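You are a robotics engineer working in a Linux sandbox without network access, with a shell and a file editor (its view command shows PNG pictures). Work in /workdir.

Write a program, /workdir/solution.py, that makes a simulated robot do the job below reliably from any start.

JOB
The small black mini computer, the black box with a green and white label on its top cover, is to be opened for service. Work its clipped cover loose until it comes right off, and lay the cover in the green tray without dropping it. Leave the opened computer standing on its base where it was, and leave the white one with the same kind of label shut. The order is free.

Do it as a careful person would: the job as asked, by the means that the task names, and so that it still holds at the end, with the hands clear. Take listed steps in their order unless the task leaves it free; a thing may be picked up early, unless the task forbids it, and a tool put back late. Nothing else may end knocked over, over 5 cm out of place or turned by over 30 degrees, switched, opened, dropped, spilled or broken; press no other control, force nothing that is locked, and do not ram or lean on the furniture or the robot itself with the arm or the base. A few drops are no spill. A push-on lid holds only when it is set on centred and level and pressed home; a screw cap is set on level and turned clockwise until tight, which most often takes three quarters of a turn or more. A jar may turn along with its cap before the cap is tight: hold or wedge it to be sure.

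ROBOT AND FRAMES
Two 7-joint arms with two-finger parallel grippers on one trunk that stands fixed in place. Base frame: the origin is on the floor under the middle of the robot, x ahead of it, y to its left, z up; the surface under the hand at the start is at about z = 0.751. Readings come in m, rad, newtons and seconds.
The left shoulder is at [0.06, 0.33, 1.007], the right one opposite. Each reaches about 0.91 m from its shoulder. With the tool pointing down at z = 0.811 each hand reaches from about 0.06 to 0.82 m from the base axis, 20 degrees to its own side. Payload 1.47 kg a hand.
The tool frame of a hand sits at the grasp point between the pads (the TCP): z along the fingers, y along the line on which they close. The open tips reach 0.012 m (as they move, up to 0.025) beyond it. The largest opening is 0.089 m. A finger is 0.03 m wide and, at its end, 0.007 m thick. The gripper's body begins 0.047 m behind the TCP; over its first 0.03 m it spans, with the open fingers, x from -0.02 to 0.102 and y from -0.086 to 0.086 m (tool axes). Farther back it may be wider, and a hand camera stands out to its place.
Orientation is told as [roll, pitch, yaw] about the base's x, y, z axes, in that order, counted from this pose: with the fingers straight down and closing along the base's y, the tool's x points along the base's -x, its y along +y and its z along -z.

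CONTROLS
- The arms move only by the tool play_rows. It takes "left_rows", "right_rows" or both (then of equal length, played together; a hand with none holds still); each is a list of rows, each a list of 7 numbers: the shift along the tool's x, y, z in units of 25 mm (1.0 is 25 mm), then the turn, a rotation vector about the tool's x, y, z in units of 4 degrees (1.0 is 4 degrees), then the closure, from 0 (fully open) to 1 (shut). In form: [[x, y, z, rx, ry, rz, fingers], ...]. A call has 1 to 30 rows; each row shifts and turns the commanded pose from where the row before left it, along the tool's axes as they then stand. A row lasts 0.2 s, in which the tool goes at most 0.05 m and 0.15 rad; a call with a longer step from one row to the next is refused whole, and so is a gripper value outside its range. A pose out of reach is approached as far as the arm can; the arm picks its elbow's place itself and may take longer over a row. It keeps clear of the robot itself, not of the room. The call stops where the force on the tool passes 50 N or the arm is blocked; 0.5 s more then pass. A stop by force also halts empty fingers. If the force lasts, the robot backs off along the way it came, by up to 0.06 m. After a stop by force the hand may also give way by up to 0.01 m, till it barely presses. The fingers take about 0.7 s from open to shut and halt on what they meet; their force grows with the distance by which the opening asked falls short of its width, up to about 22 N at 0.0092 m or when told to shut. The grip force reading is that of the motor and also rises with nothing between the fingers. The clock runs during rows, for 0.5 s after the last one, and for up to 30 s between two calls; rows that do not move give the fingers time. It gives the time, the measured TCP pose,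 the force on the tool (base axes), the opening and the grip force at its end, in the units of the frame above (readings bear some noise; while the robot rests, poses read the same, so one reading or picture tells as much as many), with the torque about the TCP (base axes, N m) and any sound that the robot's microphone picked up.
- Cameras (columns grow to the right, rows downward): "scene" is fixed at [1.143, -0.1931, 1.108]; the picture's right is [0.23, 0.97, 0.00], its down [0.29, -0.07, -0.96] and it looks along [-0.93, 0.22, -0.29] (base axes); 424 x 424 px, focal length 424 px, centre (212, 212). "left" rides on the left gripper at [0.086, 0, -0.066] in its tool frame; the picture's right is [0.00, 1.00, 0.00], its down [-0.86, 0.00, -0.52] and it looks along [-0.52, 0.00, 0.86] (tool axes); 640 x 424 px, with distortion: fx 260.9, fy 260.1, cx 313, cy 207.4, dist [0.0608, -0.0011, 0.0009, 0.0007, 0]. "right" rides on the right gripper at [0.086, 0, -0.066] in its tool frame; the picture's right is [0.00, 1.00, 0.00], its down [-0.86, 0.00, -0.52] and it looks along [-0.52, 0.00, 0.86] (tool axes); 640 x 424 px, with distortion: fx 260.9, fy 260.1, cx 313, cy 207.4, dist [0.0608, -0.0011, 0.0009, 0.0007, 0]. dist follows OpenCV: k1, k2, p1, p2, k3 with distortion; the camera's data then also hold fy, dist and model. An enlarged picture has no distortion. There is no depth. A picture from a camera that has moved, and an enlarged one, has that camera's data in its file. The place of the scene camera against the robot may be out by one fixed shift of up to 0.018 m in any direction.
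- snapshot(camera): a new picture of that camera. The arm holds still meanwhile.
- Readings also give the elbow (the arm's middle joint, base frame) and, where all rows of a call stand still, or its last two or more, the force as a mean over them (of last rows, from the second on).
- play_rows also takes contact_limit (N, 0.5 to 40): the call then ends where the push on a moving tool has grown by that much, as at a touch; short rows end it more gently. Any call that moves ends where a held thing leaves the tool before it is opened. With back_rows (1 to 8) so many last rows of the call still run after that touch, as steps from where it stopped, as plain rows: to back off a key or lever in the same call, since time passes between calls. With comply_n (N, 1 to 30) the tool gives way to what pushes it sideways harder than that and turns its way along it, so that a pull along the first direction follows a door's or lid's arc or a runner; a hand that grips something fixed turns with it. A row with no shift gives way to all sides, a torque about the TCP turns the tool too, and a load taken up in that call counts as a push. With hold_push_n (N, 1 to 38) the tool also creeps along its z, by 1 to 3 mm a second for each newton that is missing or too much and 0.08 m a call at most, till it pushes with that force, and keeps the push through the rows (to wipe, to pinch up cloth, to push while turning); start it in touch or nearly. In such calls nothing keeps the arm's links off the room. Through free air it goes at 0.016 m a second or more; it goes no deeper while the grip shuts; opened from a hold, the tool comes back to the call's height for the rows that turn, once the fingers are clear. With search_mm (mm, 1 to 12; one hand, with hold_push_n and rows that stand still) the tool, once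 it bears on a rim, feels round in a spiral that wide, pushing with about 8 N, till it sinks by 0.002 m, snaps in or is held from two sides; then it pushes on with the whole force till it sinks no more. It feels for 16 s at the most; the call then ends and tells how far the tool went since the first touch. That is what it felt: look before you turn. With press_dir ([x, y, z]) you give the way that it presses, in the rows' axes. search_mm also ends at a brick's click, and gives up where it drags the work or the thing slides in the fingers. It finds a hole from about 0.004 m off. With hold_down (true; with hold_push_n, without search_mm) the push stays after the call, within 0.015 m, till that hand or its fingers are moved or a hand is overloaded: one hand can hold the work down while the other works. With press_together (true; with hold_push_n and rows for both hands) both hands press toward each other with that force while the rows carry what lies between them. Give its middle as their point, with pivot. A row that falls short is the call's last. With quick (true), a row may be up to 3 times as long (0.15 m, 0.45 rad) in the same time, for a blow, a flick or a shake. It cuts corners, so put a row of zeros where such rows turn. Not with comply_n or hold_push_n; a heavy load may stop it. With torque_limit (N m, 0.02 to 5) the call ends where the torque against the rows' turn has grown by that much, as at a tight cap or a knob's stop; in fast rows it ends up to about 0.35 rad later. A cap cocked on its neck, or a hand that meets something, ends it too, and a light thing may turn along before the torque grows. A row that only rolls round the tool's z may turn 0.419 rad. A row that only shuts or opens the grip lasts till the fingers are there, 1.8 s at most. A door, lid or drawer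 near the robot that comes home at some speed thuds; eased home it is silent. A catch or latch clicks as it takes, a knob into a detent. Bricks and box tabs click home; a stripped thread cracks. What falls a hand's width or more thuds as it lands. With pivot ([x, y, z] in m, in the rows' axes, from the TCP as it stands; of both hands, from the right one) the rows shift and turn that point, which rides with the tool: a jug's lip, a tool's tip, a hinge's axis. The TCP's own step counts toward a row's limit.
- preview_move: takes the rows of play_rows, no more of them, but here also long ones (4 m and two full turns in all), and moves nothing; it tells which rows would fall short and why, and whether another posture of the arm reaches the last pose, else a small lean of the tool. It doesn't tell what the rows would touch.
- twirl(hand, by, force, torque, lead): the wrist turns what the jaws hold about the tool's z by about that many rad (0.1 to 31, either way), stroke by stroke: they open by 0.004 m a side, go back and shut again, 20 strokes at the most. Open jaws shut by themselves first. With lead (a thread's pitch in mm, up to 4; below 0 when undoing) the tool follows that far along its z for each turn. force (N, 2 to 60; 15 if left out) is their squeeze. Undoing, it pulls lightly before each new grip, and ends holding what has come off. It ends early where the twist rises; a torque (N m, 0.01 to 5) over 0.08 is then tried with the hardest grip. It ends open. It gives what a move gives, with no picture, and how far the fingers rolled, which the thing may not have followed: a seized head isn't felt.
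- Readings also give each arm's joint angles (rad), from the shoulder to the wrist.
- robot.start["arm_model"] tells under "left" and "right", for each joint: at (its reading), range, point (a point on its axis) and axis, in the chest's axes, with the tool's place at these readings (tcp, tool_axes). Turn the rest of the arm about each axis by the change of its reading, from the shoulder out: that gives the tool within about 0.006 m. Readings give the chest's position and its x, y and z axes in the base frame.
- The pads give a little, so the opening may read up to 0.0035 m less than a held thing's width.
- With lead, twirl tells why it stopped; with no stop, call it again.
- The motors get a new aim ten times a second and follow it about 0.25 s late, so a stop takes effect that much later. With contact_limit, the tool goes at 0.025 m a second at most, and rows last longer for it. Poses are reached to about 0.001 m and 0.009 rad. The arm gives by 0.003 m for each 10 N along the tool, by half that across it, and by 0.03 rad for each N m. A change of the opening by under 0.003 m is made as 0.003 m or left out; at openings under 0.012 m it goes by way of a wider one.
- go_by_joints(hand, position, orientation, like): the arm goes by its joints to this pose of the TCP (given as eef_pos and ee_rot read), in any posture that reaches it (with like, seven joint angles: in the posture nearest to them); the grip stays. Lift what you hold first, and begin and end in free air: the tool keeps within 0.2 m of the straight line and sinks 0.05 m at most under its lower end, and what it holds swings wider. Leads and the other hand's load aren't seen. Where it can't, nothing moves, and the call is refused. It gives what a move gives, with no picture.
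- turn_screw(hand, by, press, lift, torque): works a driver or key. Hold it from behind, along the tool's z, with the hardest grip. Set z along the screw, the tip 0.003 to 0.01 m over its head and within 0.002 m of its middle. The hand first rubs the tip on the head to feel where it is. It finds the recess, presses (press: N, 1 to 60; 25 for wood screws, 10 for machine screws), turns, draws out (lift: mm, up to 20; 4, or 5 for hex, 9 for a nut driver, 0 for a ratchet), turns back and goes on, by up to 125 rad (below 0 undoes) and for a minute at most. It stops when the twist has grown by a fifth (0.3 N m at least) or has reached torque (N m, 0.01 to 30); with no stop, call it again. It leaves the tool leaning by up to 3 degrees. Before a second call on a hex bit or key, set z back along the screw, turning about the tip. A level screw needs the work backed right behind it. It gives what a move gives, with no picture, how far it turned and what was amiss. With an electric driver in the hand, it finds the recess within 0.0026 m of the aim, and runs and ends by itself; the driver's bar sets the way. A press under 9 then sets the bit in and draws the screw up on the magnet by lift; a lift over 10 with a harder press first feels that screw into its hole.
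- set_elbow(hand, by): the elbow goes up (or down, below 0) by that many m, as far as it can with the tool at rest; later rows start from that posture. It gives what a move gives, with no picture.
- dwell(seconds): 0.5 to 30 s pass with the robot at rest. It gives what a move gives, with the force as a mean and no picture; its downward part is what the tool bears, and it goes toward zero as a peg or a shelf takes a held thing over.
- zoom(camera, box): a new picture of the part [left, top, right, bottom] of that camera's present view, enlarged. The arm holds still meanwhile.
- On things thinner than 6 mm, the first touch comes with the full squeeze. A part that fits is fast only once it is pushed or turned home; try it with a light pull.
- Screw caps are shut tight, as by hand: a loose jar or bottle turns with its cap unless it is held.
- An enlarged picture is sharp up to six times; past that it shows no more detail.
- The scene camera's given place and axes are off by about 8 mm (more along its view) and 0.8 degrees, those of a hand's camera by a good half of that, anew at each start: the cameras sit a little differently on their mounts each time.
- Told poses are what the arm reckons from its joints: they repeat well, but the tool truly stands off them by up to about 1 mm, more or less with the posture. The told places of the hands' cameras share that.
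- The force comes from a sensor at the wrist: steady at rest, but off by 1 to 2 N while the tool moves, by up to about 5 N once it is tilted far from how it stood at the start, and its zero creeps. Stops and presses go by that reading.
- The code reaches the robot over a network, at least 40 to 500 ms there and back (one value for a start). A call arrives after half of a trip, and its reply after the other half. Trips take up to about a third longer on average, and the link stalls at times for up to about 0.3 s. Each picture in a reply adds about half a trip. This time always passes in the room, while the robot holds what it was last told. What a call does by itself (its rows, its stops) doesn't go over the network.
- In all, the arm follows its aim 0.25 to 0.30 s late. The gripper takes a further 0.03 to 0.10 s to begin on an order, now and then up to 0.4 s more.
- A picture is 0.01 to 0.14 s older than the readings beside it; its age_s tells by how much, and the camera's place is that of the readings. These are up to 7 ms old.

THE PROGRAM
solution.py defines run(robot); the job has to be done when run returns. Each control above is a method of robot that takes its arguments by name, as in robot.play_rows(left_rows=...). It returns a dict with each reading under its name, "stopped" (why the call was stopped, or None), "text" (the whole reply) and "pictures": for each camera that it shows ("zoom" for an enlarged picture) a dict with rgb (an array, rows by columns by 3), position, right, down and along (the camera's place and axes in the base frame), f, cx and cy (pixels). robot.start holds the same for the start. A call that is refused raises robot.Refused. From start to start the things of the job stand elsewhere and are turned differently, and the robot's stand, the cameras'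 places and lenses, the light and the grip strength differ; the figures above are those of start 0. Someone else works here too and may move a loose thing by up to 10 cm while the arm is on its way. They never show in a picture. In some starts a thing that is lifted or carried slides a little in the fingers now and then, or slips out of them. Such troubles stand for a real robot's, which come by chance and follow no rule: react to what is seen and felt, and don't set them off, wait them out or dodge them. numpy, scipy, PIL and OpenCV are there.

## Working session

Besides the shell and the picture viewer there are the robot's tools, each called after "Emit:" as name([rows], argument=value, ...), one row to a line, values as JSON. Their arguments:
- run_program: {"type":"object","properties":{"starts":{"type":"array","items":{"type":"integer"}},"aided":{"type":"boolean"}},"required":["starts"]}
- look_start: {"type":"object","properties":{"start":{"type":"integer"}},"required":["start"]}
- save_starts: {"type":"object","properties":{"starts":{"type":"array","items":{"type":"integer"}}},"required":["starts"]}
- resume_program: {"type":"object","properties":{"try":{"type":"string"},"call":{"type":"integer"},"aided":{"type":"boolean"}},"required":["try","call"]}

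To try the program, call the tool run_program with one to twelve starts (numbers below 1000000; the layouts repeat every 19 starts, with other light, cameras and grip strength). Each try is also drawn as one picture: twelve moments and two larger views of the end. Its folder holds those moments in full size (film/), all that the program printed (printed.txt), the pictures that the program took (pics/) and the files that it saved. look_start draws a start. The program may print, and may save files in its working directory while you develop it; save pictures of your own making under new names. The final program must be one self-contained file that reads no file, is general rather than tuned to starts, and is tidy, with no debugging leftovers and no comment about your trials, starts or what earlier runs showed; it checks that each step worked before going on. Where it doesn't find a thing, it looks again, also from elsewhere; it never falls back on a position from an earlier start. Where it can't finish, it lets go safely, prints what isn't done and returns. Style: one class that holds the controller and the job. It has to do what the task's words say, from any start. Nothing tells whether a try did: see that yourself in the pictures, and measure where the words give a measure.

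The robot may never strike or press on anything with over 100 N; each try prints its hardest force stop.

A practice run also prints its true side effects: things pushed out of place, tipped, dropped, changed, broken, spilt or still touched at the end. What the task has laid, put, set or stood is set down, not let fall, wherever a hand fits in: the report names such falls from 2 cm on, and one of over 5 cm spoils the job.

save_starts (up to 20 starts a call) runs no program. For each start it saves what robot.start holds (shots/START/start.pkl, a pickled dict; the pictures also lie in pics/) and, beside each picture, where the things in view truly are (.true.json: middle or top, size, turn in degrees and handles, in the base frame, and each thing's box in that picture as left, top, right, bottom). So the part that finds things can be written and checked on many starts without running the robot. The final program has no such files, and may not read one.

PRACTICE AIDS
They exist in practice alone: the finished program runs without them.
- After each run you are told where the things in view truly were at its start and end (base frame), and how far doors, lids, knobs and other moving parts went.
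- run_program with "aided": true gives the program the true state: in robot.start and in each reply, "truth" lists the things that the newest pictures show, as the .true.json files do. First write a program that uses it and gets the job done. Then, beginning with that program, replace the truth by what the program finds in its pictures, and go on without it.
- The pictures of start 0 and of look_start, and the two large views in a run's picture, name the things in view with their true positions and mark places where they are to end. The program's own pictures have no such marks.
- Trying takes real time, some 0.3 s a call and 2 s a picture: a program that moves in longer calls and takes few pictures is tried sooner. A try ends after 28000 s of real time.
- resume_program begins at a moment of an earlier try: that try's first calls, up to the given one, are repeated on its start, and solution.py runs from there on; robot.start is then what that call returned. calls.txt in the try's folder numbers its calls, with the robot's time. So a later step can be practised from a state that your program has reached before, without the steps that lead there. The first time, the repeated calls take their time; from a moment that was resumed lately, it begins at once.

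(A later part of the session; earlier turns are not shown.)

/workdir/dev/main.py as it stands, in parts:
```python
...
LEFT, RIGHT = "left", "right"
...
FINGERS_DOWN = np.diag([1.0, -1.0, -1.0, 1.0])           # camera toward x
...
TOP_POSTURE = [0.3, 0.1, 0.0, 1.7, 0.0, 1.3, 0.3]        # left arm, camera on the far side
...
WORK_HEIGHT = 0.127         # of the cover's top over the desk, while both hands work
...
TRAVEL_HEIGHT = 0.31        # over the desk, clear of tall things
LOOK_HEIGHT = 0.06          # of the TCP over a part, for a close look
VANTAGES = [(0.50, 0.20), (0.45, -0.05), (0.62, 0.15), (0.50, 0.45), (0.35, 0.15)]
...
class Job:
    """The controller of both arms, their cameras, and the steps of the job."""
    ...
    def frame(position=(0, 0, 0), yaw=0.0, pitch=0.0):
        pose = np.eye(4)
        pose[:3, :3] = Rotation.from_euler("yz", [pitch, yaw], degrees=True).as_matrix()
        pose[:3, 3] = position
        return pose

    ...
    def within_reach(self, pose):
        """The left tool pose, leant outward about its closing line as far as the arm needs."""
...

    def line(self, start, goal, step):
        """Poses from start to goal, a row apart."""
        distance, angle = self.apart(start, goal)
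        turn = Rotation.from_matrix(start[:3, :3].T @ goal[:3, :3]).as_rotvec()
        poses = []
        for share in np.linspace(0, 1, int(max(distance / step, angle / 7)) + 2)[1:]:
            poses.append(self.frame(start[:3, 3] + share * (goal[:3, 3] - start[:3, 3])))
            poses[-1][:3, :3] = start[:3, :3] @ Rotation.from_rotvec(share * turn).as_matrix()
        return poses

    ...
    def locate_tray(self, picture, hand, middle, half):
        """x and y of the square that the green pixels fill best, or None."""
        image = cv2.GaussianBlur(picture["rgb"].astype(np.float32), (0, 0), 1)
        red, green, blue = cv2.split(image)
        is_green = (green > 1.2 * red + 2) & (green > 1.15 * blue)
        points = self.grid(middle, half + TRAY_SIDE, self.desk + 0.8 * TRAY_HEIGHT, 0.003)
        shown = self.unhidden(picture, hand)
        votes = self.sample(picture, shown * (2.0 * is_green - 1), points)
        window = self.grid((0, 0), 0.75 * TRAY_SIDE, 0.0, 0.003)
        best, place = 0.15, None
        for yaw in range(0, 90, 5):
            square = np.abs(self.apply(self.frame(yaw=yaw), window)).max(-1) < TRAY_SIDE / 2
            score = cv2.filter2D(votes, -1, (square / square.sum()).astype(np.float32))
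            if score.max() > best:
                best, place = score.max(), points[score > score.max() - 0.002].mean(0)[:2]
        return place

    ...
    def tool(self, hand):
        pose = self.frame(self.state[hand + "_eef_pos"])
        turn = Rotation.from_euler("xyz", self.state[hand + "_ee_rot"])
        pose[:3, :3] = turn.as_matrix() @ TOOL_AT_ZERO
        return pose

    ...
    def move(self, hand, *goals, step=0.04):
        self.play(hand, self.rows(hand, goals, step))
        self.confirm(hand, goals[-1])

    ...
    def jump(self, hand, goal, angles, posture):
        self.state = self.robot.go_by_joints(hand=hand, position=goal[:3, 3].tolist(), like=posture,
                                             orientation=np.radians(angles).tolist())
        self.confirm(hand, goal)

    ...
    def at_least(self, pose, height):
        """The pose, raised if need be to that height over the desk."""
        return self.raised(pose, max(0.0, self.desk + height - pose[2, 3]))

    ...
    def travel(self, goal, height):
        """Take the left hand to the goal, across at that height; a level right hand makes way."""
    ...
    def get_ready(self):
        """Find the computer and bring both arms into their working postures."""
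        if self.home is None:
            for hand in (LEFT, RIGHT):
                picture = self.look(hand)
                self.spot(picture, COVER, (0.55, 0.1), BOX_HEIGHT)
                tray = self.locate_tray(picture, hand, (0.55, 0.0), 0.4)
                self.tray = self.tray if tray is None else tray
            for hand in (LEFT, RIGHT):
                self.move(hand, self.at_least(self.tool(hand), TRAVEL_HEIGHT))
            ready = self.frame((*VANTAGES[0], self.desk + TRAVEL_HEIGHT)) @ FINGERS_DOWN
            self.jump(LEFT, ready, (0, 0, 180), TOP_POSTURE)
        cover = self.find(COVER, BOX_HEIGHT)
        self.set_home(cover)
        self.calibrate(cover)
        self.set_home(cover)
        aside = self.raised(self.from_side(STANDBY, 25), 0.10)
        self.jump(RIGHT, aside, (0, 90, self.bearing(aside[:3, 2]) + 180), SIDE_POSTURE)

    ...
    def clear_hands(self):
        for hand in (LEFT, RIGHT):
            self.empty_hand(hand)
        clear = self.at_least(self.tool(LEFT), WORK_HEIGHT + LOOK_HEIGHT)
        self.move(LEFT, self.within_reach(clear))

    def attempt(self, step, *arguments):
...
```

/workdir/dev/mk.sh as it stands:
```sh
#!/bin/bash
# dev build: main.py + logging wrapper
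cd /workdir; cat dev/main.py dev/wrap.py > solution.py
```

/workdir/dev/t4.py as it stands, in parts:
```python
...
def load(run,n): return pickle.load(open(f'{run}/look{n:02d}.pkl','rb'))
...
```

Emit:
run_program(starts=[0,2,3,4,5,6,7], aided=true)

```text
start 0: the program ran to its end; ended at 166 s after 88 calls; force stops 0; side effects: none; picture: runs/018_start0/film.png
truly, at the start (base frame, m): black mini computer middle [0.583, 0.169, 0.762], turned 0.0 degrees; black computer lid middle [0.583, 0.169, 0.774], turned 0.0 degrees; green dice tray top [0.425, -0.242, 0.753], turned 102.0 degrees; water can cap middle [0.423, 0.401, 0.926], turned 21.0 degrees; water can middle [0.423, 0.401, 0.841], turned 21.0 degrees; bare miner board fan middle [0.543, 0.263, 0.779], turned to 0.0 degrees (shut 0.0, open 360.0); bare miner board middle [0.564, 0.263, 0.769], turned 13.0 degrees; blued backup plate middle [0.494, 0.265, 0.753], turned 8.0 degrees; square blank backup plate middle [0.492, 0.306, 0.753], turned 8.0 degrees; small heat-tinted plate middle [0.477, 0.226, 0.753], turned -30.0 degrees; green dice tray middle [0.425, -0.242, 0.765], turned 12.0 degrees; bench dust brush middle [0.565, -0.2, 0.766], turned 90.0 degrees; white chip card middle [0.538, 0.352, 0.751], turned 9.0 degrees; cased miner fan middle [0.639, 0.305, 0.784], turned to 0.0 degrees (shut 0.0, open 360.0); black server memory card middle [0.54, 0.169, 0.755], turned -90.0 degrees; green stick miner middle [0.504, 0.161, 0.759], turned 0.0 degrees
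truly, at the end (base frame, m): black mini computer middle [0.581, 0.17, 0.762], turned 0.0 degrees; black computer lid middle [0.421, -0.238, 0.757], turned -57.0 degrees; green dice tray top [0.426, -0.243, 0.753], turned 102.0 degrees; node power button middle [0.604, 0.008, 0.771], slid to -0.0 (shut 0.0, open 0.001); spare backup plate middle [0.636, -0.111, 0.755], turned 4.0 degrees; grey node computer middle [0.663, 0.057, 0.772], turned -2.0 degrees; grey plate tray middle [0.66, -0.135, 0.757], turned 0.0 degrees; white computer lid middle [0.53, 0.077, 0.774], turned 3.0 degrees; spare backup plate middle [0.636, -0.159, 0.755], turned 0.0 degrees; white mini computer middle [0.53, 0.077, 0.762], turned 3.0 degrees; spare backup plate middle [0.684, -0.159, 0.755], turned 2.0 degrees; bench dust brush middle [0.565, -0.2, 0.766], turned 90.0 degrees; bare miner board fan middle [0.543, 0.263, 0.779], turned to 0.0 degrees (shut 0.0, open 360.0); green stick miner middle [0.504, 0.161, 0.759], turned 0.0 degrees; bare miner board middle [0.564, 0.263, 0.769], turned 13.0 degrees; cased miner fan middle [0.639, 0.305, 0.784], turned to 0.0 degrees (shut 0.0, open 360.0)
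truly, parts that move: bare miner board fan turns from 0 (shut) to 360 (open) degrees: 0 at the start, 0 to 0 on the way, 0 at the end; cased miner fan turns from 0 (shut) to 360 (open) degrees: 0 at the start, 0 to 0 on the way, 0 at the end; node power button slides from 0 (shut) to 1 (open) mm: -0 at the start, -0 to -0 on the way, -0 at the end; miner board reset button slides from 0 (shut) to 0 (open) mm: -0 at the start, -0 to -0 on the way, -0 at the end; miner board page button slides from 0 (shut) to 0 (open) mm: -0 at the start, -0 to -0 on the way, -0 at the end
scenario 0 None
Done: take the cover off
Done: lay the cover in the tray
Done: set the opened computer back
Done: clear the hands

start 2: the program ran to its end; ended at 226 s after 153 calls; force stops 0; side effects: none; picture: runs/018_start2/film.png
truly, at the start (base frame, m): black mini computer middle [0.632, 0.17, 0.762], turned 0.0 degrees; black computer lid middle [0.632, 0.17, 0.774], turned 0.0 degrees; green dice tray top [0.476, -0.162, 0.753], turned -9.0 degrees; water can cap middle [0.472, 0.401, 0.926], turned 21.0 degrees; green dice tray middle [0.476, -0.162, 0.765], turned -99.0 degrees; bench dust brush middle [0.615, -0.2, 0.766], turned 90.0 degrees; red server memory card middle [0.538, 0.075, 0.755], turned -87.0 degrees; white computer lid middle [0.58, 0.077, 0.774], turned 3.0 degrees; water can middle [0.472, 0.401, 0.841], turned 21.0 degrees; node power button middle [0.654, 0.008, 0.771], slid to -0.0 (shut 0.0, open 0.001); white mini computer middle [0.58, 0.077, 0.762], turned 3.0 degrees; spare backup plate middle [0.686, -0.111, 0.755], turned 4.0 degrees; spare backup plate middle [0.686, -0.159, 0.755], turned 0.0 degrees; small heat-tinted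 plate middle [0.527, 0.226, 0.753], turned -30.0 degrees; green stick miner middle [0.554, 0.161, 0.759], turned 0.0 degrees; blued backup plate middle [0.544, 0.266, 0.753], turned 8.0 degrees
truly, at the end (base frame, m): black mini computer middle [0.632, 0.169, 0.761], turned 41.0 degrees; black computer lid middle [0.472, -0.159, 0.757], turned -50.0 degrees; green dice tray top [0.476, -0.162, 0.753], turned -9.0 degrees; spare washer middle [0.71, -0.266, 0.754], turned 17.0 degrees; spare washer middle [0.679, -0.266, 0.754], turned 0.0 degrees; spare washer middle [0.741, -0.266, 0.754], turned 34.0 degrees; yellow washer tray middle [0.71, -0.25, 0.757], turned 0.0 degrees; spare washer middle [0.741, -0.234, 0.754], turned 85.0 degrees; bench dust brush middle [0.615, -0.2, 0.766], turned 90.0 degrees; bare miner board fan middle [0.593, 0.263, 0.779], turned to 0.0 degrees (shut 0.0, open 360.0); spare backup plate middle [0.686, -0.159, 0.755], turned 0.0 degrees; spare backup plate middle [0.734, -0.159, 0.755], turned 2.0 degrees; automatic centre punch middle [0.817, -0.195, 0.758], turned 0.0 degrees; miner board page button middle [0.643, 0.263, 0.759], slid to -0.0 (shut 0.0, open 0.0); miner board reset button middle [0.635, 0.261, 0.759], slid to -0.0 (shut 0.0, open 0.0); cased miner fan middle [0.689, 0.306, 0.784], turned to 0.0 degrees (shut 0.0, open 360.0)
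truly, parts that move: node power button slides from 0 (shut) to 1 (open) mm: -0 at the start, -0 to -0 on the way, -0 at the end; bare miner board fan turns from 0 (shut) to 360 (open) degrees: 0 at the start, 0 to 0 on the way, 0 at the end; cased miner fan turns from 0 (shut) to 360 (open) degrees: 0 at the start, 0 to 0 on the way, 0 at the end; miner board reset button slides from 0 (shut) to 0 (open) mm: -0 at the start, -0 to -0 on the way, -0 at the end; miner board page button slides from 0 (shut) to 0 (open) mm: -0 at the start, -0 to -0 on the way, -0 at the end
scenario 2 ('drop', 'clamp', 'left', 1, 0.6, 'left')
Trouble in take_cover_off: the left hand did not get there: injected slip
Trouble in set_base_back: the base did not come up with the hand
Trouble in set_base_back: the fingers missed the base
Trouble in set_base_back: the base did not come up with the hand
Trouble in set_base_back: the base did not come up with the hand
Trouble in set_base_back: the fingers missed the base
Trouble in set_base_back: the base did not come up with the hand
Done: take the cover off
Done: lay the cover in the tray
Not done: set the opened computer back
Done: clear the hands

start 3: the program ran to its end; ended at 284 s after 149 calls; force stops 0; side effects: none; picture: runs/018_start3/film.png
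truly, at the start (base frame, m): black mini computer middle [0.683, 0.219, 0.762], turned 0.0 degrees; black computer lid middle [0.683, 0.219, 0.774], turned 0.0 degrees; green dice tray top [0.53, -0.148, 0.753], turned -136.0 degrees; water can cap middle [0.523, 0.451, 0.926], turned 21.0 degrees; green dice tray middle [0.53, -0.148, 0.765], turned 134.0 degrees; water can middle [0.523, 0.451, 0.841], turned 21.0 degrees; bench dust brush middle [0.665, -0.15, 0.766], turned 90.0 degrees; small heat-tinted plate middle [0.577, 0.276, 0.753], turned -30.0 degrees; green stick miner middle [0.604, 0.211, 0.759], turned 0.0 degrees; white computer lid middle [0.63, 0.127, 0.774], turned 3.0 degrees; blued backup plate middle [0.594, 0.315, 0.753], turned 8.0 degrees; bare miner board fan middle [0.643, 0.313, 0.779], turned to 0.0 degrees (shut 0.0, open 360.0); square blank backup plate middle [0.592, 0.356, 0.753], turned 8.0 degrees; white mini computer middle [0.63, 0.127, 0.762], turned 3.0 degrees; bare miner board middle [0.664, 0.313, 0.769], turned 13.0 degrees; spare backup plate middle [0.736, -0.109, 0.755], turned 0.0 degrees
truly, at the end (base frame, m): black mini computer middle [0.681, 0.219, 0.762], turned 0.0 degrees; black computer lid middle [0.53, -0.149, 0.757], turned -46.0 degrees; green dice tray top [0.53, -0.148, 0.753], turned -136.0 degrees; node power button middle [0.704, 0.058, 0.771], slid to -0.0 (shut 0.0, open 0.001); spare backup plate middle [0.736, -0.061, 0.755], turned 4.0 degrees; grey plate tray middle [0.76, -0.085, 0.757], turned 0.0 degrees; spare backup plate middle [0.736, -0.109, 0.755], turned 0.0 degrees; grey node computer middle [0.763, 0.107, 0.772], turned -2.0 degrees; spare backup plate middle [0.784,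 -0.109, 0.755], turned 2.0 degrees; white computer lid middle [0.63, 0.127, 0.774], turned 4.0 degrees; bench dust brush middle [0.665, -0.15, 0.766], turned 90.0 degrees; white mini computer middle [0.63, 0.127, 0.762], turned 4.0 degrees; bare miner board fan middle [0.643, 0.313, 0.779], turned to 0.0 degrees (shut 0.0, open 360.0); green stick miner middle [0.604, 0.211, 0.759], turned 0.0 degrees; bare miner board middle [0.664, 0.313, 0.769], turned 13.0 degrees; steel punching block middle [0.87, -0.07, 0.761], turned 0.0 degrees
truly, parts that move: bare miner board fan turns from 0 (shut) to 360 (open) degrees: 0 at the start, 0 to 0 on the way, 0 at the end; cased miner fan turns from 0 (shut) to 360 (open) degrees: 0 at the start, 0 to 0 on the way, 0 at the end; miner board reset button slides from 0 (shut) to 0 (open) mm: -0 at the start, -0 to -0 on the way, -0 at the end; miner board page button slides from 0 (shut) to 0 (open) mm: -0 at the start, -0 to -0 on the way, -0 at the end; node power button slides from 0 (shut) to 1 (open) mm: -0 at the start, -0 to -0 on the way, -0 at the end
scenario 3 ('drop', 'find_tray travel', 'left', 1, 0.5, 'left')
Trouble in lay_cover: the left hand did not get there: injected slip
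Trouble in lay_cover: the fingers missed the cover
Trouble in lay_cover: the tray is nowhere to be seen
Done: take the cover off
Done: lay the cover in the tray
Done: set the opened computer back
Done: clear the hands

start 4: the program ran to its end; ended at 163 s after 96 calls; force stops 0; side effects: none; picture: runs/018_start4/film.png
truly, at the start (base frame, m): black mini computer middle [0.583, 0.169, 0.762], turned 0.0 degrees; black computer lid middle [0.583, 0.169, 0.774], turned 0.0 degrees; green dice tray top [0.422, -0.161, 0.753], turned 159.0 degrees; water can cap middle [0.423, 0.401, 0.926], turned 21.0 degrees; water can middle [0.423, 0.401, 0.841], turned 21.0 degrees; green dice tray middle [0.422, -0.161, 0.765], turned 69.0 degrees; bare miner board fan middle [0.543, 0.263, 0.779], turned to 0.0 degrees (shut 0.0, open 360.0); small heat-tinted plate middle [0.477, 0.226, 0.753], turned -30.0 degrees; blued backup plate middle [0.494, 0.265, 0.753], turned 8.0 degrees; square blank backup plate middle [0.492, 0.306, 0.753], turned 8.0 degrees; bare miner board middle [0.564, 0.263, 0.769], turned 13.0 degrees; bench dust brush middle [0.565, -0.2, 0.766], turned 90.0 degrees; green stick miner middle [0.504, 0.161, 0.759], turned 0.0 degrees; black server memory card middle [0.54, 0.169, 0.755], turned -90.0 degrees; white chip card middle [0.538, 0.352, 0.751], turned 9.0 degrees; cased miner fan middle [0.639, 0.305, 0.784], turned to 0.0 degrees (shut 0.0, open 360.0)
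truly, at the end (base frame, m): black mini computer middle [0.581, 0.17, 0.762], turned 0.0 degrees; black computer lid middle [0.42, -0.16, 0.757], turned -54.0 degrees; green dice tray top [0.423, -0.162, 0.753], turned 159.0 degrees; spare washer middle [0.66, -0.266, 0.754], turned 17.0 degrees; spare washer middle [0.691, -0.266, 0.754], turned 34.0 degrees; yellow washer tray middle [0.66, -0.25, 0.757], turned 0.0 degrees; spare washer middle [0.629, -0.266, 0.754], turned 0.0 degrees; spare washer middle [0.66, -0.234, 0.754], turned 68.0 degrees; spare washer middle [0.691, -0.234, 0.754], turned 85.0 degrees; spare washer middle [0.629, -0.234, 0.754], turned 51.0 degrees; bench dust brush middle [0.565, -0.2, 0.766], turned 90.0 degrees; automatic centre punch middle [0.767, -0.195, 0.758], turned 0.0 degrees; spare backup plate middle [0.684, -0.159, 0.755], turned 2.0 degrees; spare backup plate middle [0.636, -0.159, 0.755], turned 0.0 degrees; grey plate tray middle [0.66, -0.135, 0.757], turned 0.0 degrees; bare miner board fan middle [0.543, 0.263, 0.779], turned to 0.0 degrees (shut 0.0, open 360.0)
truly, parts that move: bare miner board fan turns from 0 (shut) to 360 (open) degrees: 0 at the start, 0 to 0 on the way, 0 at the end; cased miner fan turns from 0 (shut) to 360 (open) degrees: 0 at the start, 0 to 0 on the way, 0 at the end; node power button slides from 0 (shut) to 1 (open) mm: -0 at the start, -0 to -0 on the way, -0 at the end; miner board reset button slides from 0 (shut) to 0 (open) mm: -0 at the start, -0 to -0 on the way, -0 at the end; miner board page button slides from 0 (shut) to 0 (open) mm: -0 at the start, -0 to -0 on the way, -0 at the end
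scenario 4 ('drop', 'find_tray travel', 'right', 1, 0.2, 'right')
Trouble in lay_cover: the right hand did not get there: injected slip
Done: take the cover off
Done: lay the cover in the tray
Done: set the opened computer back
Done: clear the hands

start 5: the program ran to its end; ended at 221 s after 107 calls; force stops 0; side effects: none; picture: runs/018_start5/film.png
truly, at the start (base frame, m): black mini computer middle [0.632, 0.22, 0.762], turned 0.0 degrees; black computer lid middle [0.632, 0.22, 0.774], turned 0.0 degrees; green dice tray top [0.479, -0.155, 0.753], turned 117.0 degrees; bench dust brush middle [0.615, -0.15, 0.766], turned 90.0 degrees; water can cap middle [0.472, 0.451, 0.926], turned 21.0 degrees; green dice tray middle [0.479, -0.155, 0.765], turned 27.0 degrees; spare backup plate middle [0.686, -0.109, 0.755], turned 0.0 degrees; spare washer middle [0.679, -0.184, 0.754], turned 51.0 degrees; spare backup plate middle [0.686, -0.061, 0.755], turned 4.0 degrees; grey plate tray middle [0.71, -0.085, 0.757], turned 0.0 degrees; spare washer middle [0.679, -0.216, 0.754], turned 0.0 degrees; spare washer middle [0.71, -0.184, 0.754], turned 68.0 degrees; small heat-tinted plate middle [0.527, 0.276, 0.753], turned -30.0 degrees; yellow washer tray middle [0.71, -0.2, 0.757], turned 0.0 degrees; spare backup plate middle [0.734, -0.109, 0.755], turned 2.0 degrees; water can middle [0.472, 0.451, 0.841], turned 21.0 degrees
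truly, at the end (base frame, m): black mini computer middle [0.63, 0.22, 0.762], turned 0.0 degrees; black computer lid middle [0.484, -0.166, 0.757], turned -50.0 degrees; green dice tray top [0.479, -0.155, 0.753], turned 117.0 degrees; spare washer middle [0.741, -0.216, 0.754], turned 34.0 degrees; spare washer middle [0.71, -0.216, 0.754], turned 17.0 degrees; yellow washer tray middle [0.71, -0.2, 0.757], turned 0.0 degrees; spare washer middle [0.679, -0.216, 0.754], turned 0.0 degrees; spare washer middle [0.741, -0.184, 0.754], turned 85.0 degrees; spare washer middle [0.71, -0.184, 0.754], turned 68.0 degrees; spare washer middle [0.679, -0.184, 0.754], turned 51.0 degrees; automatic centre punch middle [0.817, -0.145, 0.758], turned 0.0 degrees; bare miner board fan middle [0.593, 0.313, 0.779], turned to 0.0 degrees (shut 0.0, open 360.0); white computer lid middle [0.58, 0.127, 0.774], turned 2.0 degrees; green stick miner middle [0.554, 0.211, 0.759], turned 0.0 degrees; spare backup plate middle [0.734, -0.109, 0.755], turned 2.0 degrees; bench dust brush middle [0.615, -0.15, 0.766], turned 90.0 degrees
truly, parts that move: bare miner board fan turns from 0 (shut) to 360 (open) degrees: 0 at the start, 0 to 0 on the way, 0 at the end; cased miner fan turns from 0 (shut) to 360 (open) degrees: 0 at the start, 0 to 0 on the way, 0 at the end; node power button slides from 0 (shut) to 1 (open) mm: -0 at the start, -0 to -0 on the way, -0 at the end; miner board reset button slides from 0 (shut) to 0 (open) mm: -0 at the start, -0 to -0 on the way, -0 at the end; miner board page button slides from 0 (shut) to 0 (open) mm: -0 at the start, -0 to -0 on the way, -0 at the end
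scenario 5 ('drop', 'set_base_back set_down', 'left', 1, 0.4, 'left')
Trouble in set_base_back: the left hand did not get there: injected slip
Done: take the cover off
Done: lay the cover in the tray
Done: set the opened computer back
Done: clear the hands

start 6: the program ran to its end; ended at 429 s after 208 calls; force stops 0; side effects: black computer/cap was dropped, not set down; picture: runs/018_start6/film.png
truly, at the start (base frame, m): black mini computer middle [0.632, 0.12, 0.762], turned 0.0 degrees; black computer lid middle [0.632, 0.12, 0.774], turned 0.0 degrees; green dice tray top [0.472, -0.229, 0.753], turned 19.0 degrees; water can cap middle [0.472, 0.351, 0.926], turned 21.0 degrees; bench dust brush middle [0.615, -0.25, 0.766], turned 90.0 degrees; green dice tray middle [0.472, -0.229, 0.765], turned -71.0 degrees; spare backup plate middle [0.686, -0.161, 0.755], turned 4.0 degrees; spare backup plate middle [0.686, -0.209, 0.755], turned 0.0 degrees; grey plate tray middle [0.71, -0.185, 0.757], turned 0.0 degrees; node power button middle [0.654, -0.042, 0.771], slid to -0.0 (shut 0.0, open 0.001); water can middle [0.472, 0.351, 0.841], turned 21.0 degrees; spare washer middle [0.679, -0.284, 0.754], turned 51.0 degrees; spare backup plate middle [0.734, -0.209, 0.755], turned 2.0 degrees; spare washer middle [0.679, -0.316, 0.754], turned 0.0 degrees; spare washer middle [0.71, -0.284, 0.754], turned 68.0 degrees; yellow washer tray middle [0.71, -0.3, 0.757], turned 0.0 degrees
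truly, at the end (base frame, m): black mini computer middle [0.631, 0.12, 0.762], turned -1.0 degrees; black computer lid middle [0.529, -0.037, 0.771], turned 23.0 degrees; node power button middle [0.654, -0.042, 0.771], slid to -0.0 (shut 0.0, open 0.001); spare backup plate middle [0.686, -0.161, 0.755], turned 4.0 degrees; white computer lid middle [0.58, 0.027, 0.774], turned 3.0 degrees; grey node computer middle [0.713, 0.008, 0.772], turned -2.0 degrees; white mini computer middle [0.58, 0.027, 0.762], turned 3.0 degrees; grey plate tray middle [0.71, -0.185, 0.757], turned 0.0 degrees; bench dust brush middle [0.615, -0.25, 0.766], turned 90.0 degrees; black server memory card middle [0.588, 0.12, 0.755], turned -91.0 degrees; bare miner board fan middle [0.593, 0.213, 0.779], turned to 0.0 degrees (shut 0.0, open 360.0); green stick miner middle [0.554, 0.111, 0.759], turned 0.0 degrees; bare miner board middle [0.614, 0.213, 0.769], turned 13.0 degrees; cased miner fan middle [0.689, 0.256, 0.784], turned to 0.0 degrees (shut 0.0, open 360.0); small heat-tinted plate middle [0.527, 0.176, 0.753], turned -30.0 degrees; green dice tray middle [0.472, -0.229, 0.765], turned -71.0 degrees
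truly, parts that move: node power button slides from 0 (shut) to 1 (open) mm: -0 at the start, -0 to -0 on the way, -0 at the end; bare miner board fan turns from 0 (shut) to 360 (open) degrees: 0 at the start, 0 to 0 on the way, 0 at the end; cased miner fan turns from 0 (shut) to 360 (open) degrees: 0 at the start, 0 to 0 on the way, 0 at the end; miner board reset button slides from 0 (shut) to 0 (open) mm: -0 at the start, -0 to -0 on the way, -0 at the end; miner board page button slides from 0 (shut) to 0 (open) mm: -0 at the start, -0 to -0 on the way, -0 at the end
scenario 6 ('drop', 'find_tray travel', 'left', 1, 0.35, 'left')
Trouble in lay_cover: the left hand did not get there: injected slip
Trouble in lay_cover: the cover is nowhere to be seen
Trouble in lay_cover: the cover is nowhere to be seen
Trouble in lay_cover: the cover is nowhere to be seen
Trouble in lay_cover: the cover is nowhere to be seen
Trouble in lay_cover: the cover is nowhere to be seen
Done: take the cover off
Not done: lay the cover in the tray
Done: set the opened computer back
Done: clear the hands

start 7: the program ran to its end; ended at 185 s after 101 calls; force stops 0; side effects: black computer was pushed out of place; picture: runs/018_start7/film.png
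truly, at the start (base frame, m): black mini computer middle [0.682, 0.17, 0.762], turned 0.0 degrees; black computer lid middle [0.682, 0.17, 0.774], turned 0.0 degrees; green dice tray top [0.536, -0.21, 0.753], turned 96.0 degrees; water can cap middle [0.522, 0.401, 0.926], turned 21.0 degrees; green dice tray middle [0.536, -0.21, 0.765], turned 6.0 degrees; water can middle [0.522, 0.401, 0.841], turned 21.0 degrees; bench dust brush middle [0.665, -0.2, 0.766], turned 90.0 degrees; small heat-tinted plate middle [0.577, 0.226, 0.753], turned -30.0 degrees; blued backup plate middle [0.594, 0.266, 0.753], turned 8.0 degrees; green stick miner middle [0.604, 0.161, 0.759], turned 0.0 degrees; square blank backup plate middle [0.592, 0.306, 0.753], turned 8.0 degrees; bare miner board fan middle [0.643, 0.263, 0.779], turned to 0.0 degrees (shut 0.0, open 360.0); bare miner board middle [0.664, 0.264, 0.769], turned 13.0 degrees; white computer lid middle [0.63, 0.077, 0.774], turned 3.0 degrees; spare backup plate middle [0.736, -0.159, 0.755], turned 0.0 degrees; spare backup plate middle [0.736, -0.111, 0.755], turned 4.0 degrees
truly, at the end (base frame, m): black mini computer middle [0.717, -0.091, 0.773], turned 49.0 degrees; black computer lid middle [0.535, -0.208, 0.757], turned -49.0 degrees; green dice tray top [0.536, -0.21, 0.753], turned 96.0 degrees; spare washer middle [0.76, -0.266, 0.754], turned 17.0 degrees; spare washer middle [0.791, -0.266, 0.754], turned 34.0 degrees; yellow washer tray middle [0.76, -0.25, 0.757], turned 0.0 degrees; bench dust brush middle [0.665, -0.2, 0.766], turned 90.0 degrees; spare backup plate middle [0.736, -0.159, 0.755], turned 0.0 degrees; spare backup plate middle [0.784, -0.159, 0.755], turned 2.0 degrees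; automatic centre punch middle [0.867, -0.195, 0.758], turned 0.0 degrees; grey plate tray middle [0.76, -0.135, 0.757], turned 0.0 degrees; black server memory card middle [0.689, -0.123, 0.767], turned -41.0 degrees; spare backup plate middle [0.736, -0.111, 0.755], turned 4.0 degrees; centre punch tip middle [0.927, -0.195, 0.758], slid to -0.0 (shut 0.0, open 0.012); green dice tray middle [0.536, -0.21, 0.765], turned 6.0 degrees; steel punching block middle [0.87, -0.12, 0.761], turned 0.0 degrees
truly, parts that move: bare miner board fan turns from 0 (shut) to 360 (open) degrees: 0 at the start, 0 to 0 on the way, 0 at the end; cased miner fan turns from 0 (shut) to 360 (open) degrees: 0 at the start, 0 to 0 on the way, 0 at the end; miner board reset button slides from 0 (shut) to 0 (open) mm: -0 at the start, -0 to -0 on the way, -0 at the end; miner board page button slides from 0 (shut) to 0 (open) mm: -0 at the start, -0 to -0 on the way, -0 at the end; centre punch tip slides from 0 (shut) to 12 (open) mm: -0 at the start, -0 to -0 on the way, -0 at the end
scenario 7 ('drop', 'find_tray travel', 'right', 1, 0.6, 'right')
Trouble in lay_cover: the right hand did not get there: injected slip
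Trouble in set_base_back: the left hand did not get there: it fell short
Trouble in set_base_back: the left hand did not get there: it fell short
Trouble in set_base_back: the left hand did not get there: it fell short
Trouble in set_base_back: the left hand did not get there: it fell short
Trouble in set_base_back: the left hand did not get there: it fell short
Trouble in set_base_back: the left hand did not get there: it fell short
Trouble in clear_hands: the left hand did not get there: it fell short
Trouble in clear_hands: the left hand did not get there: it fell short
Trouble in clear_hands: the left hand did not get there: it fell short
Trouble in clear_hands: the left hand did not get there: it fell short
Trouble in clear_hands: the left hand did not get there: it fell short
Trouble in clear_hands: the left hand did not get there: it fell short
Done: take the cover off
Done: lay the cover in the tray
Not done: set the opened computer back
Not done: clear the hands
```

```bash
cd /workdir && sed -n '/> lay_cover/,$p' runs/018_start3/log.txt | grep -E 'look left|locate|= grasp|!!|> take|> find_tray' | cut -c1-170 | head -50; echo; sed -n '/> lay_cover/,$p' runs/018_start6/log.txt | grep -E 'look left|locate|spot|!!' | cut -c1-170 | head -24
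```

```text
 > find_tray
   !! travel RuntimeError('the left hand did not get there: injected slip')
  !! find_tray RuntimeError('the left hand did not get there: injected slip')
 !! lay_cover RuntimeError('the left hand did not get there: injected slip')
    look left 11
    locate cover <0.6824 0.2190 0.7591 h66.9 t0.0> 0.1200 -> <0.5911 0.0421 0.7535 h9.3 t3.8> 0.71
    look left 12
    locate cover <0.5911 0.0421 0.7535 h9.3 t3.8> 0.1200 -> <0.5939 0.0523 0.7587 h13.8 t0.2> 0.91
  > take cover <0.5939 0.0523 0.7587 h13.8 t0.2> 0.0000
   !! take RuntimeError('the fingers missed the cover')
  !! pick_up RuntimeError('the fingers missed the cover')
 !! lay_cover RuntimeError('the fingers missed the cover')
    look left 13
    locate cover <0.5939 0.0523 0.7591 h13.8 t0.0> 0.1200 -> <0.5940 0.0525 0.7590 h14.1 t0.2> 0.90
  > take cover <0.5940 0.0525 0.7590 h14.1 t0.2> -0.0300
    look left 14
    locate cover <0.5939 0.0529 0.7590 h14.3 t0.1> 0.0300 -> <0.5941 0.0527 0.7586 h13.8 t0.7> 0.84
   = grasp <0.0298 0.0000 0.0123 h0.0 t0.2> seen <0.0299 0.0000 0.0127 h0.0 t0.4>
 > find_tray
  look left 15
  locate_tray left [ 0.529 -0.141] 0.1200 -> [ 0.5637 -0.1829] 
  look left 16
  locate_tray left [ 0.5637 -0.1829] 0.1200 -> None 
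  look left 17
  locate_tray left [0.55 0.2 ] 0.3000 -> [ 0.529 -0.151] 
  look left 18
  locate_tray left [ 0.529 -0.151] 0.1200 -> [ 0.5536 -0.1702] 
  look left 19
  locate_tray left [ 0.5536 -0.1702] 0.1200 -> None 
  look left 20
  locate_tray left [ 0.5  -0.05] 0.3000 -> None 
  look left 21
  locate_tray left [0.67 0.15] 0.3000 -> [ 0.532 -0.15 ] 
  look left 22
  locate_tray left [ 0.532 -0.15 ] 0.1200 -> [ 0.568  -0.1873] 
  look left 23
  locate_tray left [ 0.568  -0.1873] 0.1200 -> None 
  look left 24
  locate_tray left [0.55 0.45] 0.3000 -> None 
  look left 25
  locate_tray left [0.4  0.15] 0.3000 -> None 
  !! find_tray RuntimeError('the tray is nowhere to be seen')
 !! lay_cover RuntimeError('the tray is nowhere to be seen')
 > find_tray
  look left 26
  locate_tray left [ 0.568  -0.1873] 0.1200 -> None 
  look left 27
  locate_tray left [0.55 0.2 ] 0.3000 -> [ 0.529 -0.151] 
  look left 28
  locate_tray left [ 0.529 -0.151] 0.1200 -> [ 0.529 -0.148] 

   !! travel RuntimeError('the left hand did not get there: injected slip')
  !! find_tray RuntimeError('the left hand did not get there: injected slip')
 !! lay_cover RuntimeError('the left hand did not get there: injected slip')
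    look left 11
    locate cover <0.6325 0.1189 0.7589 h63.3 t0.0> 0.1200 -> None 
   look left 12
   spot cover [0.55 0.2 ] 0.0090 -> <0.5560 0.1140 0.7589 h90.0 t0.0> 0.73
    look left 13
    locate cover <0.5560 0.1140 0.7589 h90.0 t0.0> 0.1200 -> None 
   look left 14
   spot cover [ 0.5  -0.05] 0.0090 -> <0.5560 0.1260 0.7589 h-90.0 t0.0> 0.70
    look left 15
    locate cover <0.5560 0.1260 0.7589 h-90.0 t0.0> 0.1200 -> None 
   look left 16
   spot cover [0.67 0.15] 0.0090 -> <0.5580 0.1140 0.7589 h90.0 t0.0> 0.70
    look left 17
    locate cover <0.5580 0.1140 0.7589 h90.0 t0.0> 0.1200 -> None 
   look left 18
   spot cover [0.55 0.45] 0.0090 -> None 
   look left 19
   spot cover [0.4  0.15] 0.0090 -> <0.5520 0.1300 0.7589 h-90.0 t0.0> 0.72
    look left 20
    locate cover <0.5520 0.1300 0.7589 h-90.0 t0.0> 0.1200 -> None 
   !! find RuntimeError('the cover is nowhere to be seen')
```

```bash
cd /workdir && python3 - <<'E'
import cv2, numpy as np
a=[cv2.imread(f'runs/018_start3/look{n}.png') for n in('15','28')]+[cv2.imread(f'runs/018_start6/look{n}.png') for n in('13','14')]
cv2.imwrite('dev/v.png',np.vstack([np.hstack(a[:2]),np.hstack(a[2:])]))
E
```

```text
(no output)
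```

View /workdir/dev/v.png

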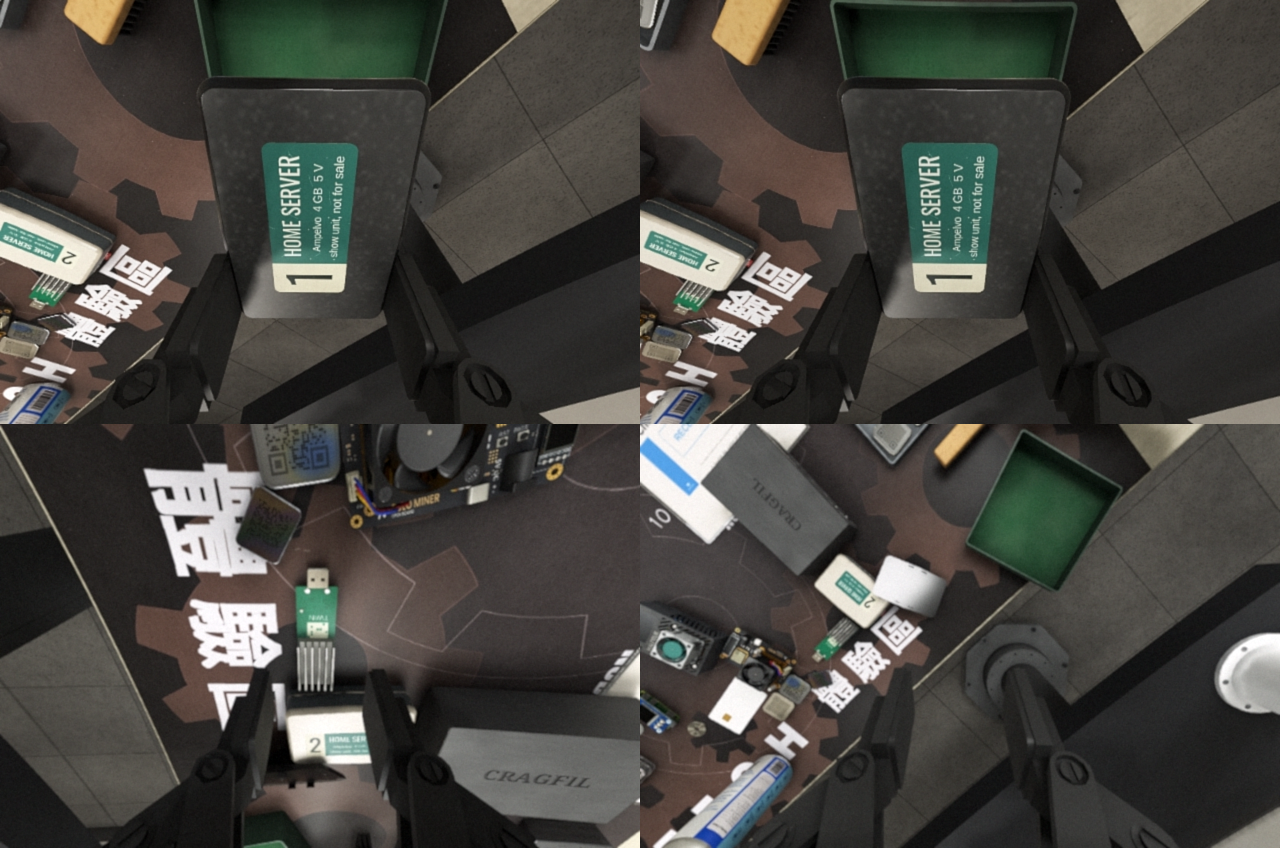

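```bash
cd /workdir && python3 - <<'E'
p='dev/main.py'; s=open(p).read()
def rep(a,b):
    global s
    assert s.count(a)==1,(s.count(a),a)
    s=s.replace(a,b)
rep('''        """x and y of the square that the green pixels fill best, or None."""''',
'''        """x and y of the square that green pixels fill best, in doubt the nearest; or None."""''')
rep('''        best, place = 0.15, None
''','''        remoteness = 0.03 * np.linalg.norm(points[..., :2] - middle, axis=-1) / half
        best, place = 0.13, None
''')
rep('''            score = cv2.filter2D(votes, -1, (square / square.sum()).astype(np.float32))
''','''            score = cv2.filter2D(votes, -1, (square / square.sum()).astype(np.float32)) - remoteness
''')
rep('''            ready = self.frame((*VANTAGES[0], self.desk + TRAVEL_HEIGHT)) @ FINGERS_DOWN
            self.jump(LEFT, ready, (0, 0, 180), TOP_POSTURE)
''','''            self.jump(LEFT, self.at_rest(), (0, 0, 180), TOP_POSTURE)
''')
rep('''    def line(self, start, goal, step):''','''    def at_rest(self):
        """Left tool pose high over the desk."""
        return self.frame((*VANTAGES[0], self.desk + TRAVEL_HEIGHT)) @ FINGERS_DOWN

    def line(self, start, goal, step):''')
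rep('''        clear = self.at_least(self.tool(LEFT), WORK_HEIGHT + LOOK_HEIGHT)
        self.move(LEFT, self.within_reach(clear))
''','''        self.travel(self.at_rest(), TRAVEL_HEIGHT)
''')
open(p,'w').write(s)
E
awk 'length>100{print FILENAME": "FNR": "length}' dev/main.py; cat dev/tr.py | head -30
cat > dev/t8.py <<'E'
import sys,re,glob,pickle,importlib.util; sys.path.insert(0,'/workdir/dev')
import numpy as np
from scipy.spatial.transform import Rotation
from tr import *
import main as M
class R: start={}
def truth(s):
    import json
    for f in glob.glob(f'/workdir/shots/{s%19}/pics/*.true.json'):
        d=json.load(open(f)); d=d if isinstance(d,list) else d.get('things',d)
        for t in d:
            if 'green dice tray' in str(t.get('name')):
                for k in('middle','top'):
                    if k in t: return np.array(t[k][:2])
for d in sorted(glob.glob('/workdir/runs/01[3-8]_*')):
    s=int(d.split('start')[-1]); L=open(d+'/log.txt').read().split('\n'); g=0; w=0.089; desk=.751; out=[]
    for i,l in enumerate(L):
        m=re.search(r'= grasp <(\S+)',l); g=float(m[1]) if m else g
        m=re.search(r' w (\S+) (\S+) F',l); ws=(float(m[1]),float(m[2])) if m else (ws if i>3 else (.089,.089))
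        m=re.search(r'locate_tray (\w+) \[\s*(\S+)\s+(\S+?)\s*\] (\S+) -> (.*)',l)
        if not m: continue
        n=[re.search(r'look \w+ (\d+)',x) for x in L[:i]]; n=int([x for x in n if x][-1][1])
        pic,tl,trr,sh=pickle.load(open(f'{d}/look{n:02d}.pkl','rb'))
        j=M.Job(R); T={'left':tl,'right':trr}; j.tool=lambda h:T[h]
        j.state={'left_grip_width':ws[0],'right_grip_width':ws[1]}; j.closure={'left':.5,'right':.5}; j.grasp=j.frame((g,0,0.011))
        r=j.locate_tray(pic,m[1],(float(m[2]),float(m[3])),float(m[4])); t=truth(s)
        old=None if 'None' in m[5] else np.array(re.findall(r'-?\d+\.\d*',m[5]),float)
        f=lambda v:'-' if v is None else '%.0f'%(1000*np.linalg.norm(v-t))
        out.append(f"{'C' if float(m[4])<.2 else 'w'}{f(old)}>{f(r)}")
    print(d.split('/')[-1],*out)
E
python3 dev/t8.py
```

```text
import json,pickle,numpy as np
def truth(s):
    d={}
    for c in ['left','right','scene']:
        for t in json.load(open(f'/workdir/shots/{s}/pics/000_{c}.true.json'))['things']:
            k=t['name']+(' top' if 'top' in t else '')
            e=d.setdefault(k,dict(t,seen=[]))
            if 'box' in t: e['seen'].append(c)
    return d
def start(s): return pickle.load(open(f'/workdir/shots/{s}/start.pkl','rb'))
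013_start101 w->- w1>1 C6>6
013_start102 w24>24 w9>9 C->2 w29>28 C->- w31>30 C->- w32>25 C->- w31>30 C->- w30>6 C->- w30>28 C->- w31>28 C->- w31>30 C->- w31>30 C->- w33>30 C->- w32>25 C->- w31>30 C->- w33>30 C->- w31>28 C->- w31>28 C->- w31>21 C->- w33>30 C->- w31>30 C->- w31>15 C->- w30>25 C->- w31>30 C->- w31>28 C->- w32>16 C->- w33>30 C->- w31>28 C->- w27>23 C->- w31>16 C->- w31>25 C->- w29>22 C->3 w30>24 C->- w31>28 C->- w31>16 C->- w33>30 C->- w31>15 C->- w29>28 C->- w31>30 C->- w31>21 C->- w31>28 C->- w33>25 C->-
013_start103 w->- w4>4 C3>2
013_start104 w->- w5>5 C3>3
013_start105 w->21 w7>7 C3>3
013_start106 w13>13 w2>2 C3>1
013_start107 w->- w5>5 C2>1
013_start108 w->- w6>6 C3>3Traceback (most recent call last):
  File "/workdir/dev/t8.py", line 16, in <module>
    s=int(d.split('start')[-1]); L=open(d+'/log.txt').read().split('\n'); g=0; w=0.089; desk=.751; out=[]
                                   ~~~~^^^^^^^^^^^^^^
FileNotFoundError: [Errno 2] No such file or directory: '/workdir/runs/014_start101/log.txt'
```

```bash
cd /workdir && sed -i "s#glob.glob('/workdir/runs/01\[3-8\]_\*')#glob.glob('/workdir/runs/01[6-8]_*')#" dev/t8.py && python3 dev/t8.py; grep -B1 'locate_tray' runs/013_start102/log.txt | head -12 | cut -c1-150
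```

```text
016_start102 w24>24 w9>9 C5>2
016_start23456 w26>26 w2>2 C9>1
016_start314159 w16>16 w9>9 C4>3
016_start5001 w10>10 w10>10 C2>2
016_start600613 w12>12 w6>6 C2>1
016_start77777 w->- w1>1 C2>2
016_start828282 w->- w->- w->- w2>3 C2>2
016_start999001 w->- w->- w->- w4>4 C2>2
017_start1 w->- w2>2 C2>2
017_start2 w1>1 w8>8 C4>4
017_start3 w12>12 w7>7
017_start4 w->- w4>4 C1>1
017_start5 w->- w10>10 C10>1
017_start6 w30>30 w4>4 C1>1
017_start7 w9>9 w9>9 C->- w28>24 C2>2 C2>3
017_start8 w->- w4>4 w->- w1>1 C1>1
018_start0 w->- w9>9 C4>6
018_start2 w1>1 w8>8 C5>5
018_start3 w12>12 w7>7 C49>6 C->- w3>3 C32>4 C->- w->3 w3>3 C55>4 C->- w->- w->- C->- w3>3 C1>2
018_start4 w->- w4>4 C1>1
018_start5 w->- w10>10 C13>1
018_start6 w30>30 w4>4
018_start7 w9>9 w9>9 C3>3
 spot cover [0.55 0.1 ] 0.0270 -> <0.6840 0.1740 0.7780 h0.0 t0.0> 0.90
 locate_tray left [0.55 0.  ] 0.4000 -> [ 0.535 -0.186] 
--
 spot cover [0.55 0.1 ] 0.0270 -> <0.6900 0.1760 0.7780 h0.0 t0.0> 0.87
 locate_tray right [0.55 0.  ] 0.4000 -> [ 0.544 -0.207] 
--
  look left 11
  locate_tray left [ 0.544 -0.207] 0.1200 -> None 
--
   look left 12
   locate_tray left [0.55 0.2 ] 0.3000 -> [ 0.5334 -0.2387] 
--
```

```bash
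cd /workdir && dev/mk.sh && python3 -c "
for s in [20,21,22,23,24,25,26,27,28,29,30,31]: print(s%19,end=' ')"
```

```text
1 2 3 4 5 6 7 8 9 10 11 12 
```

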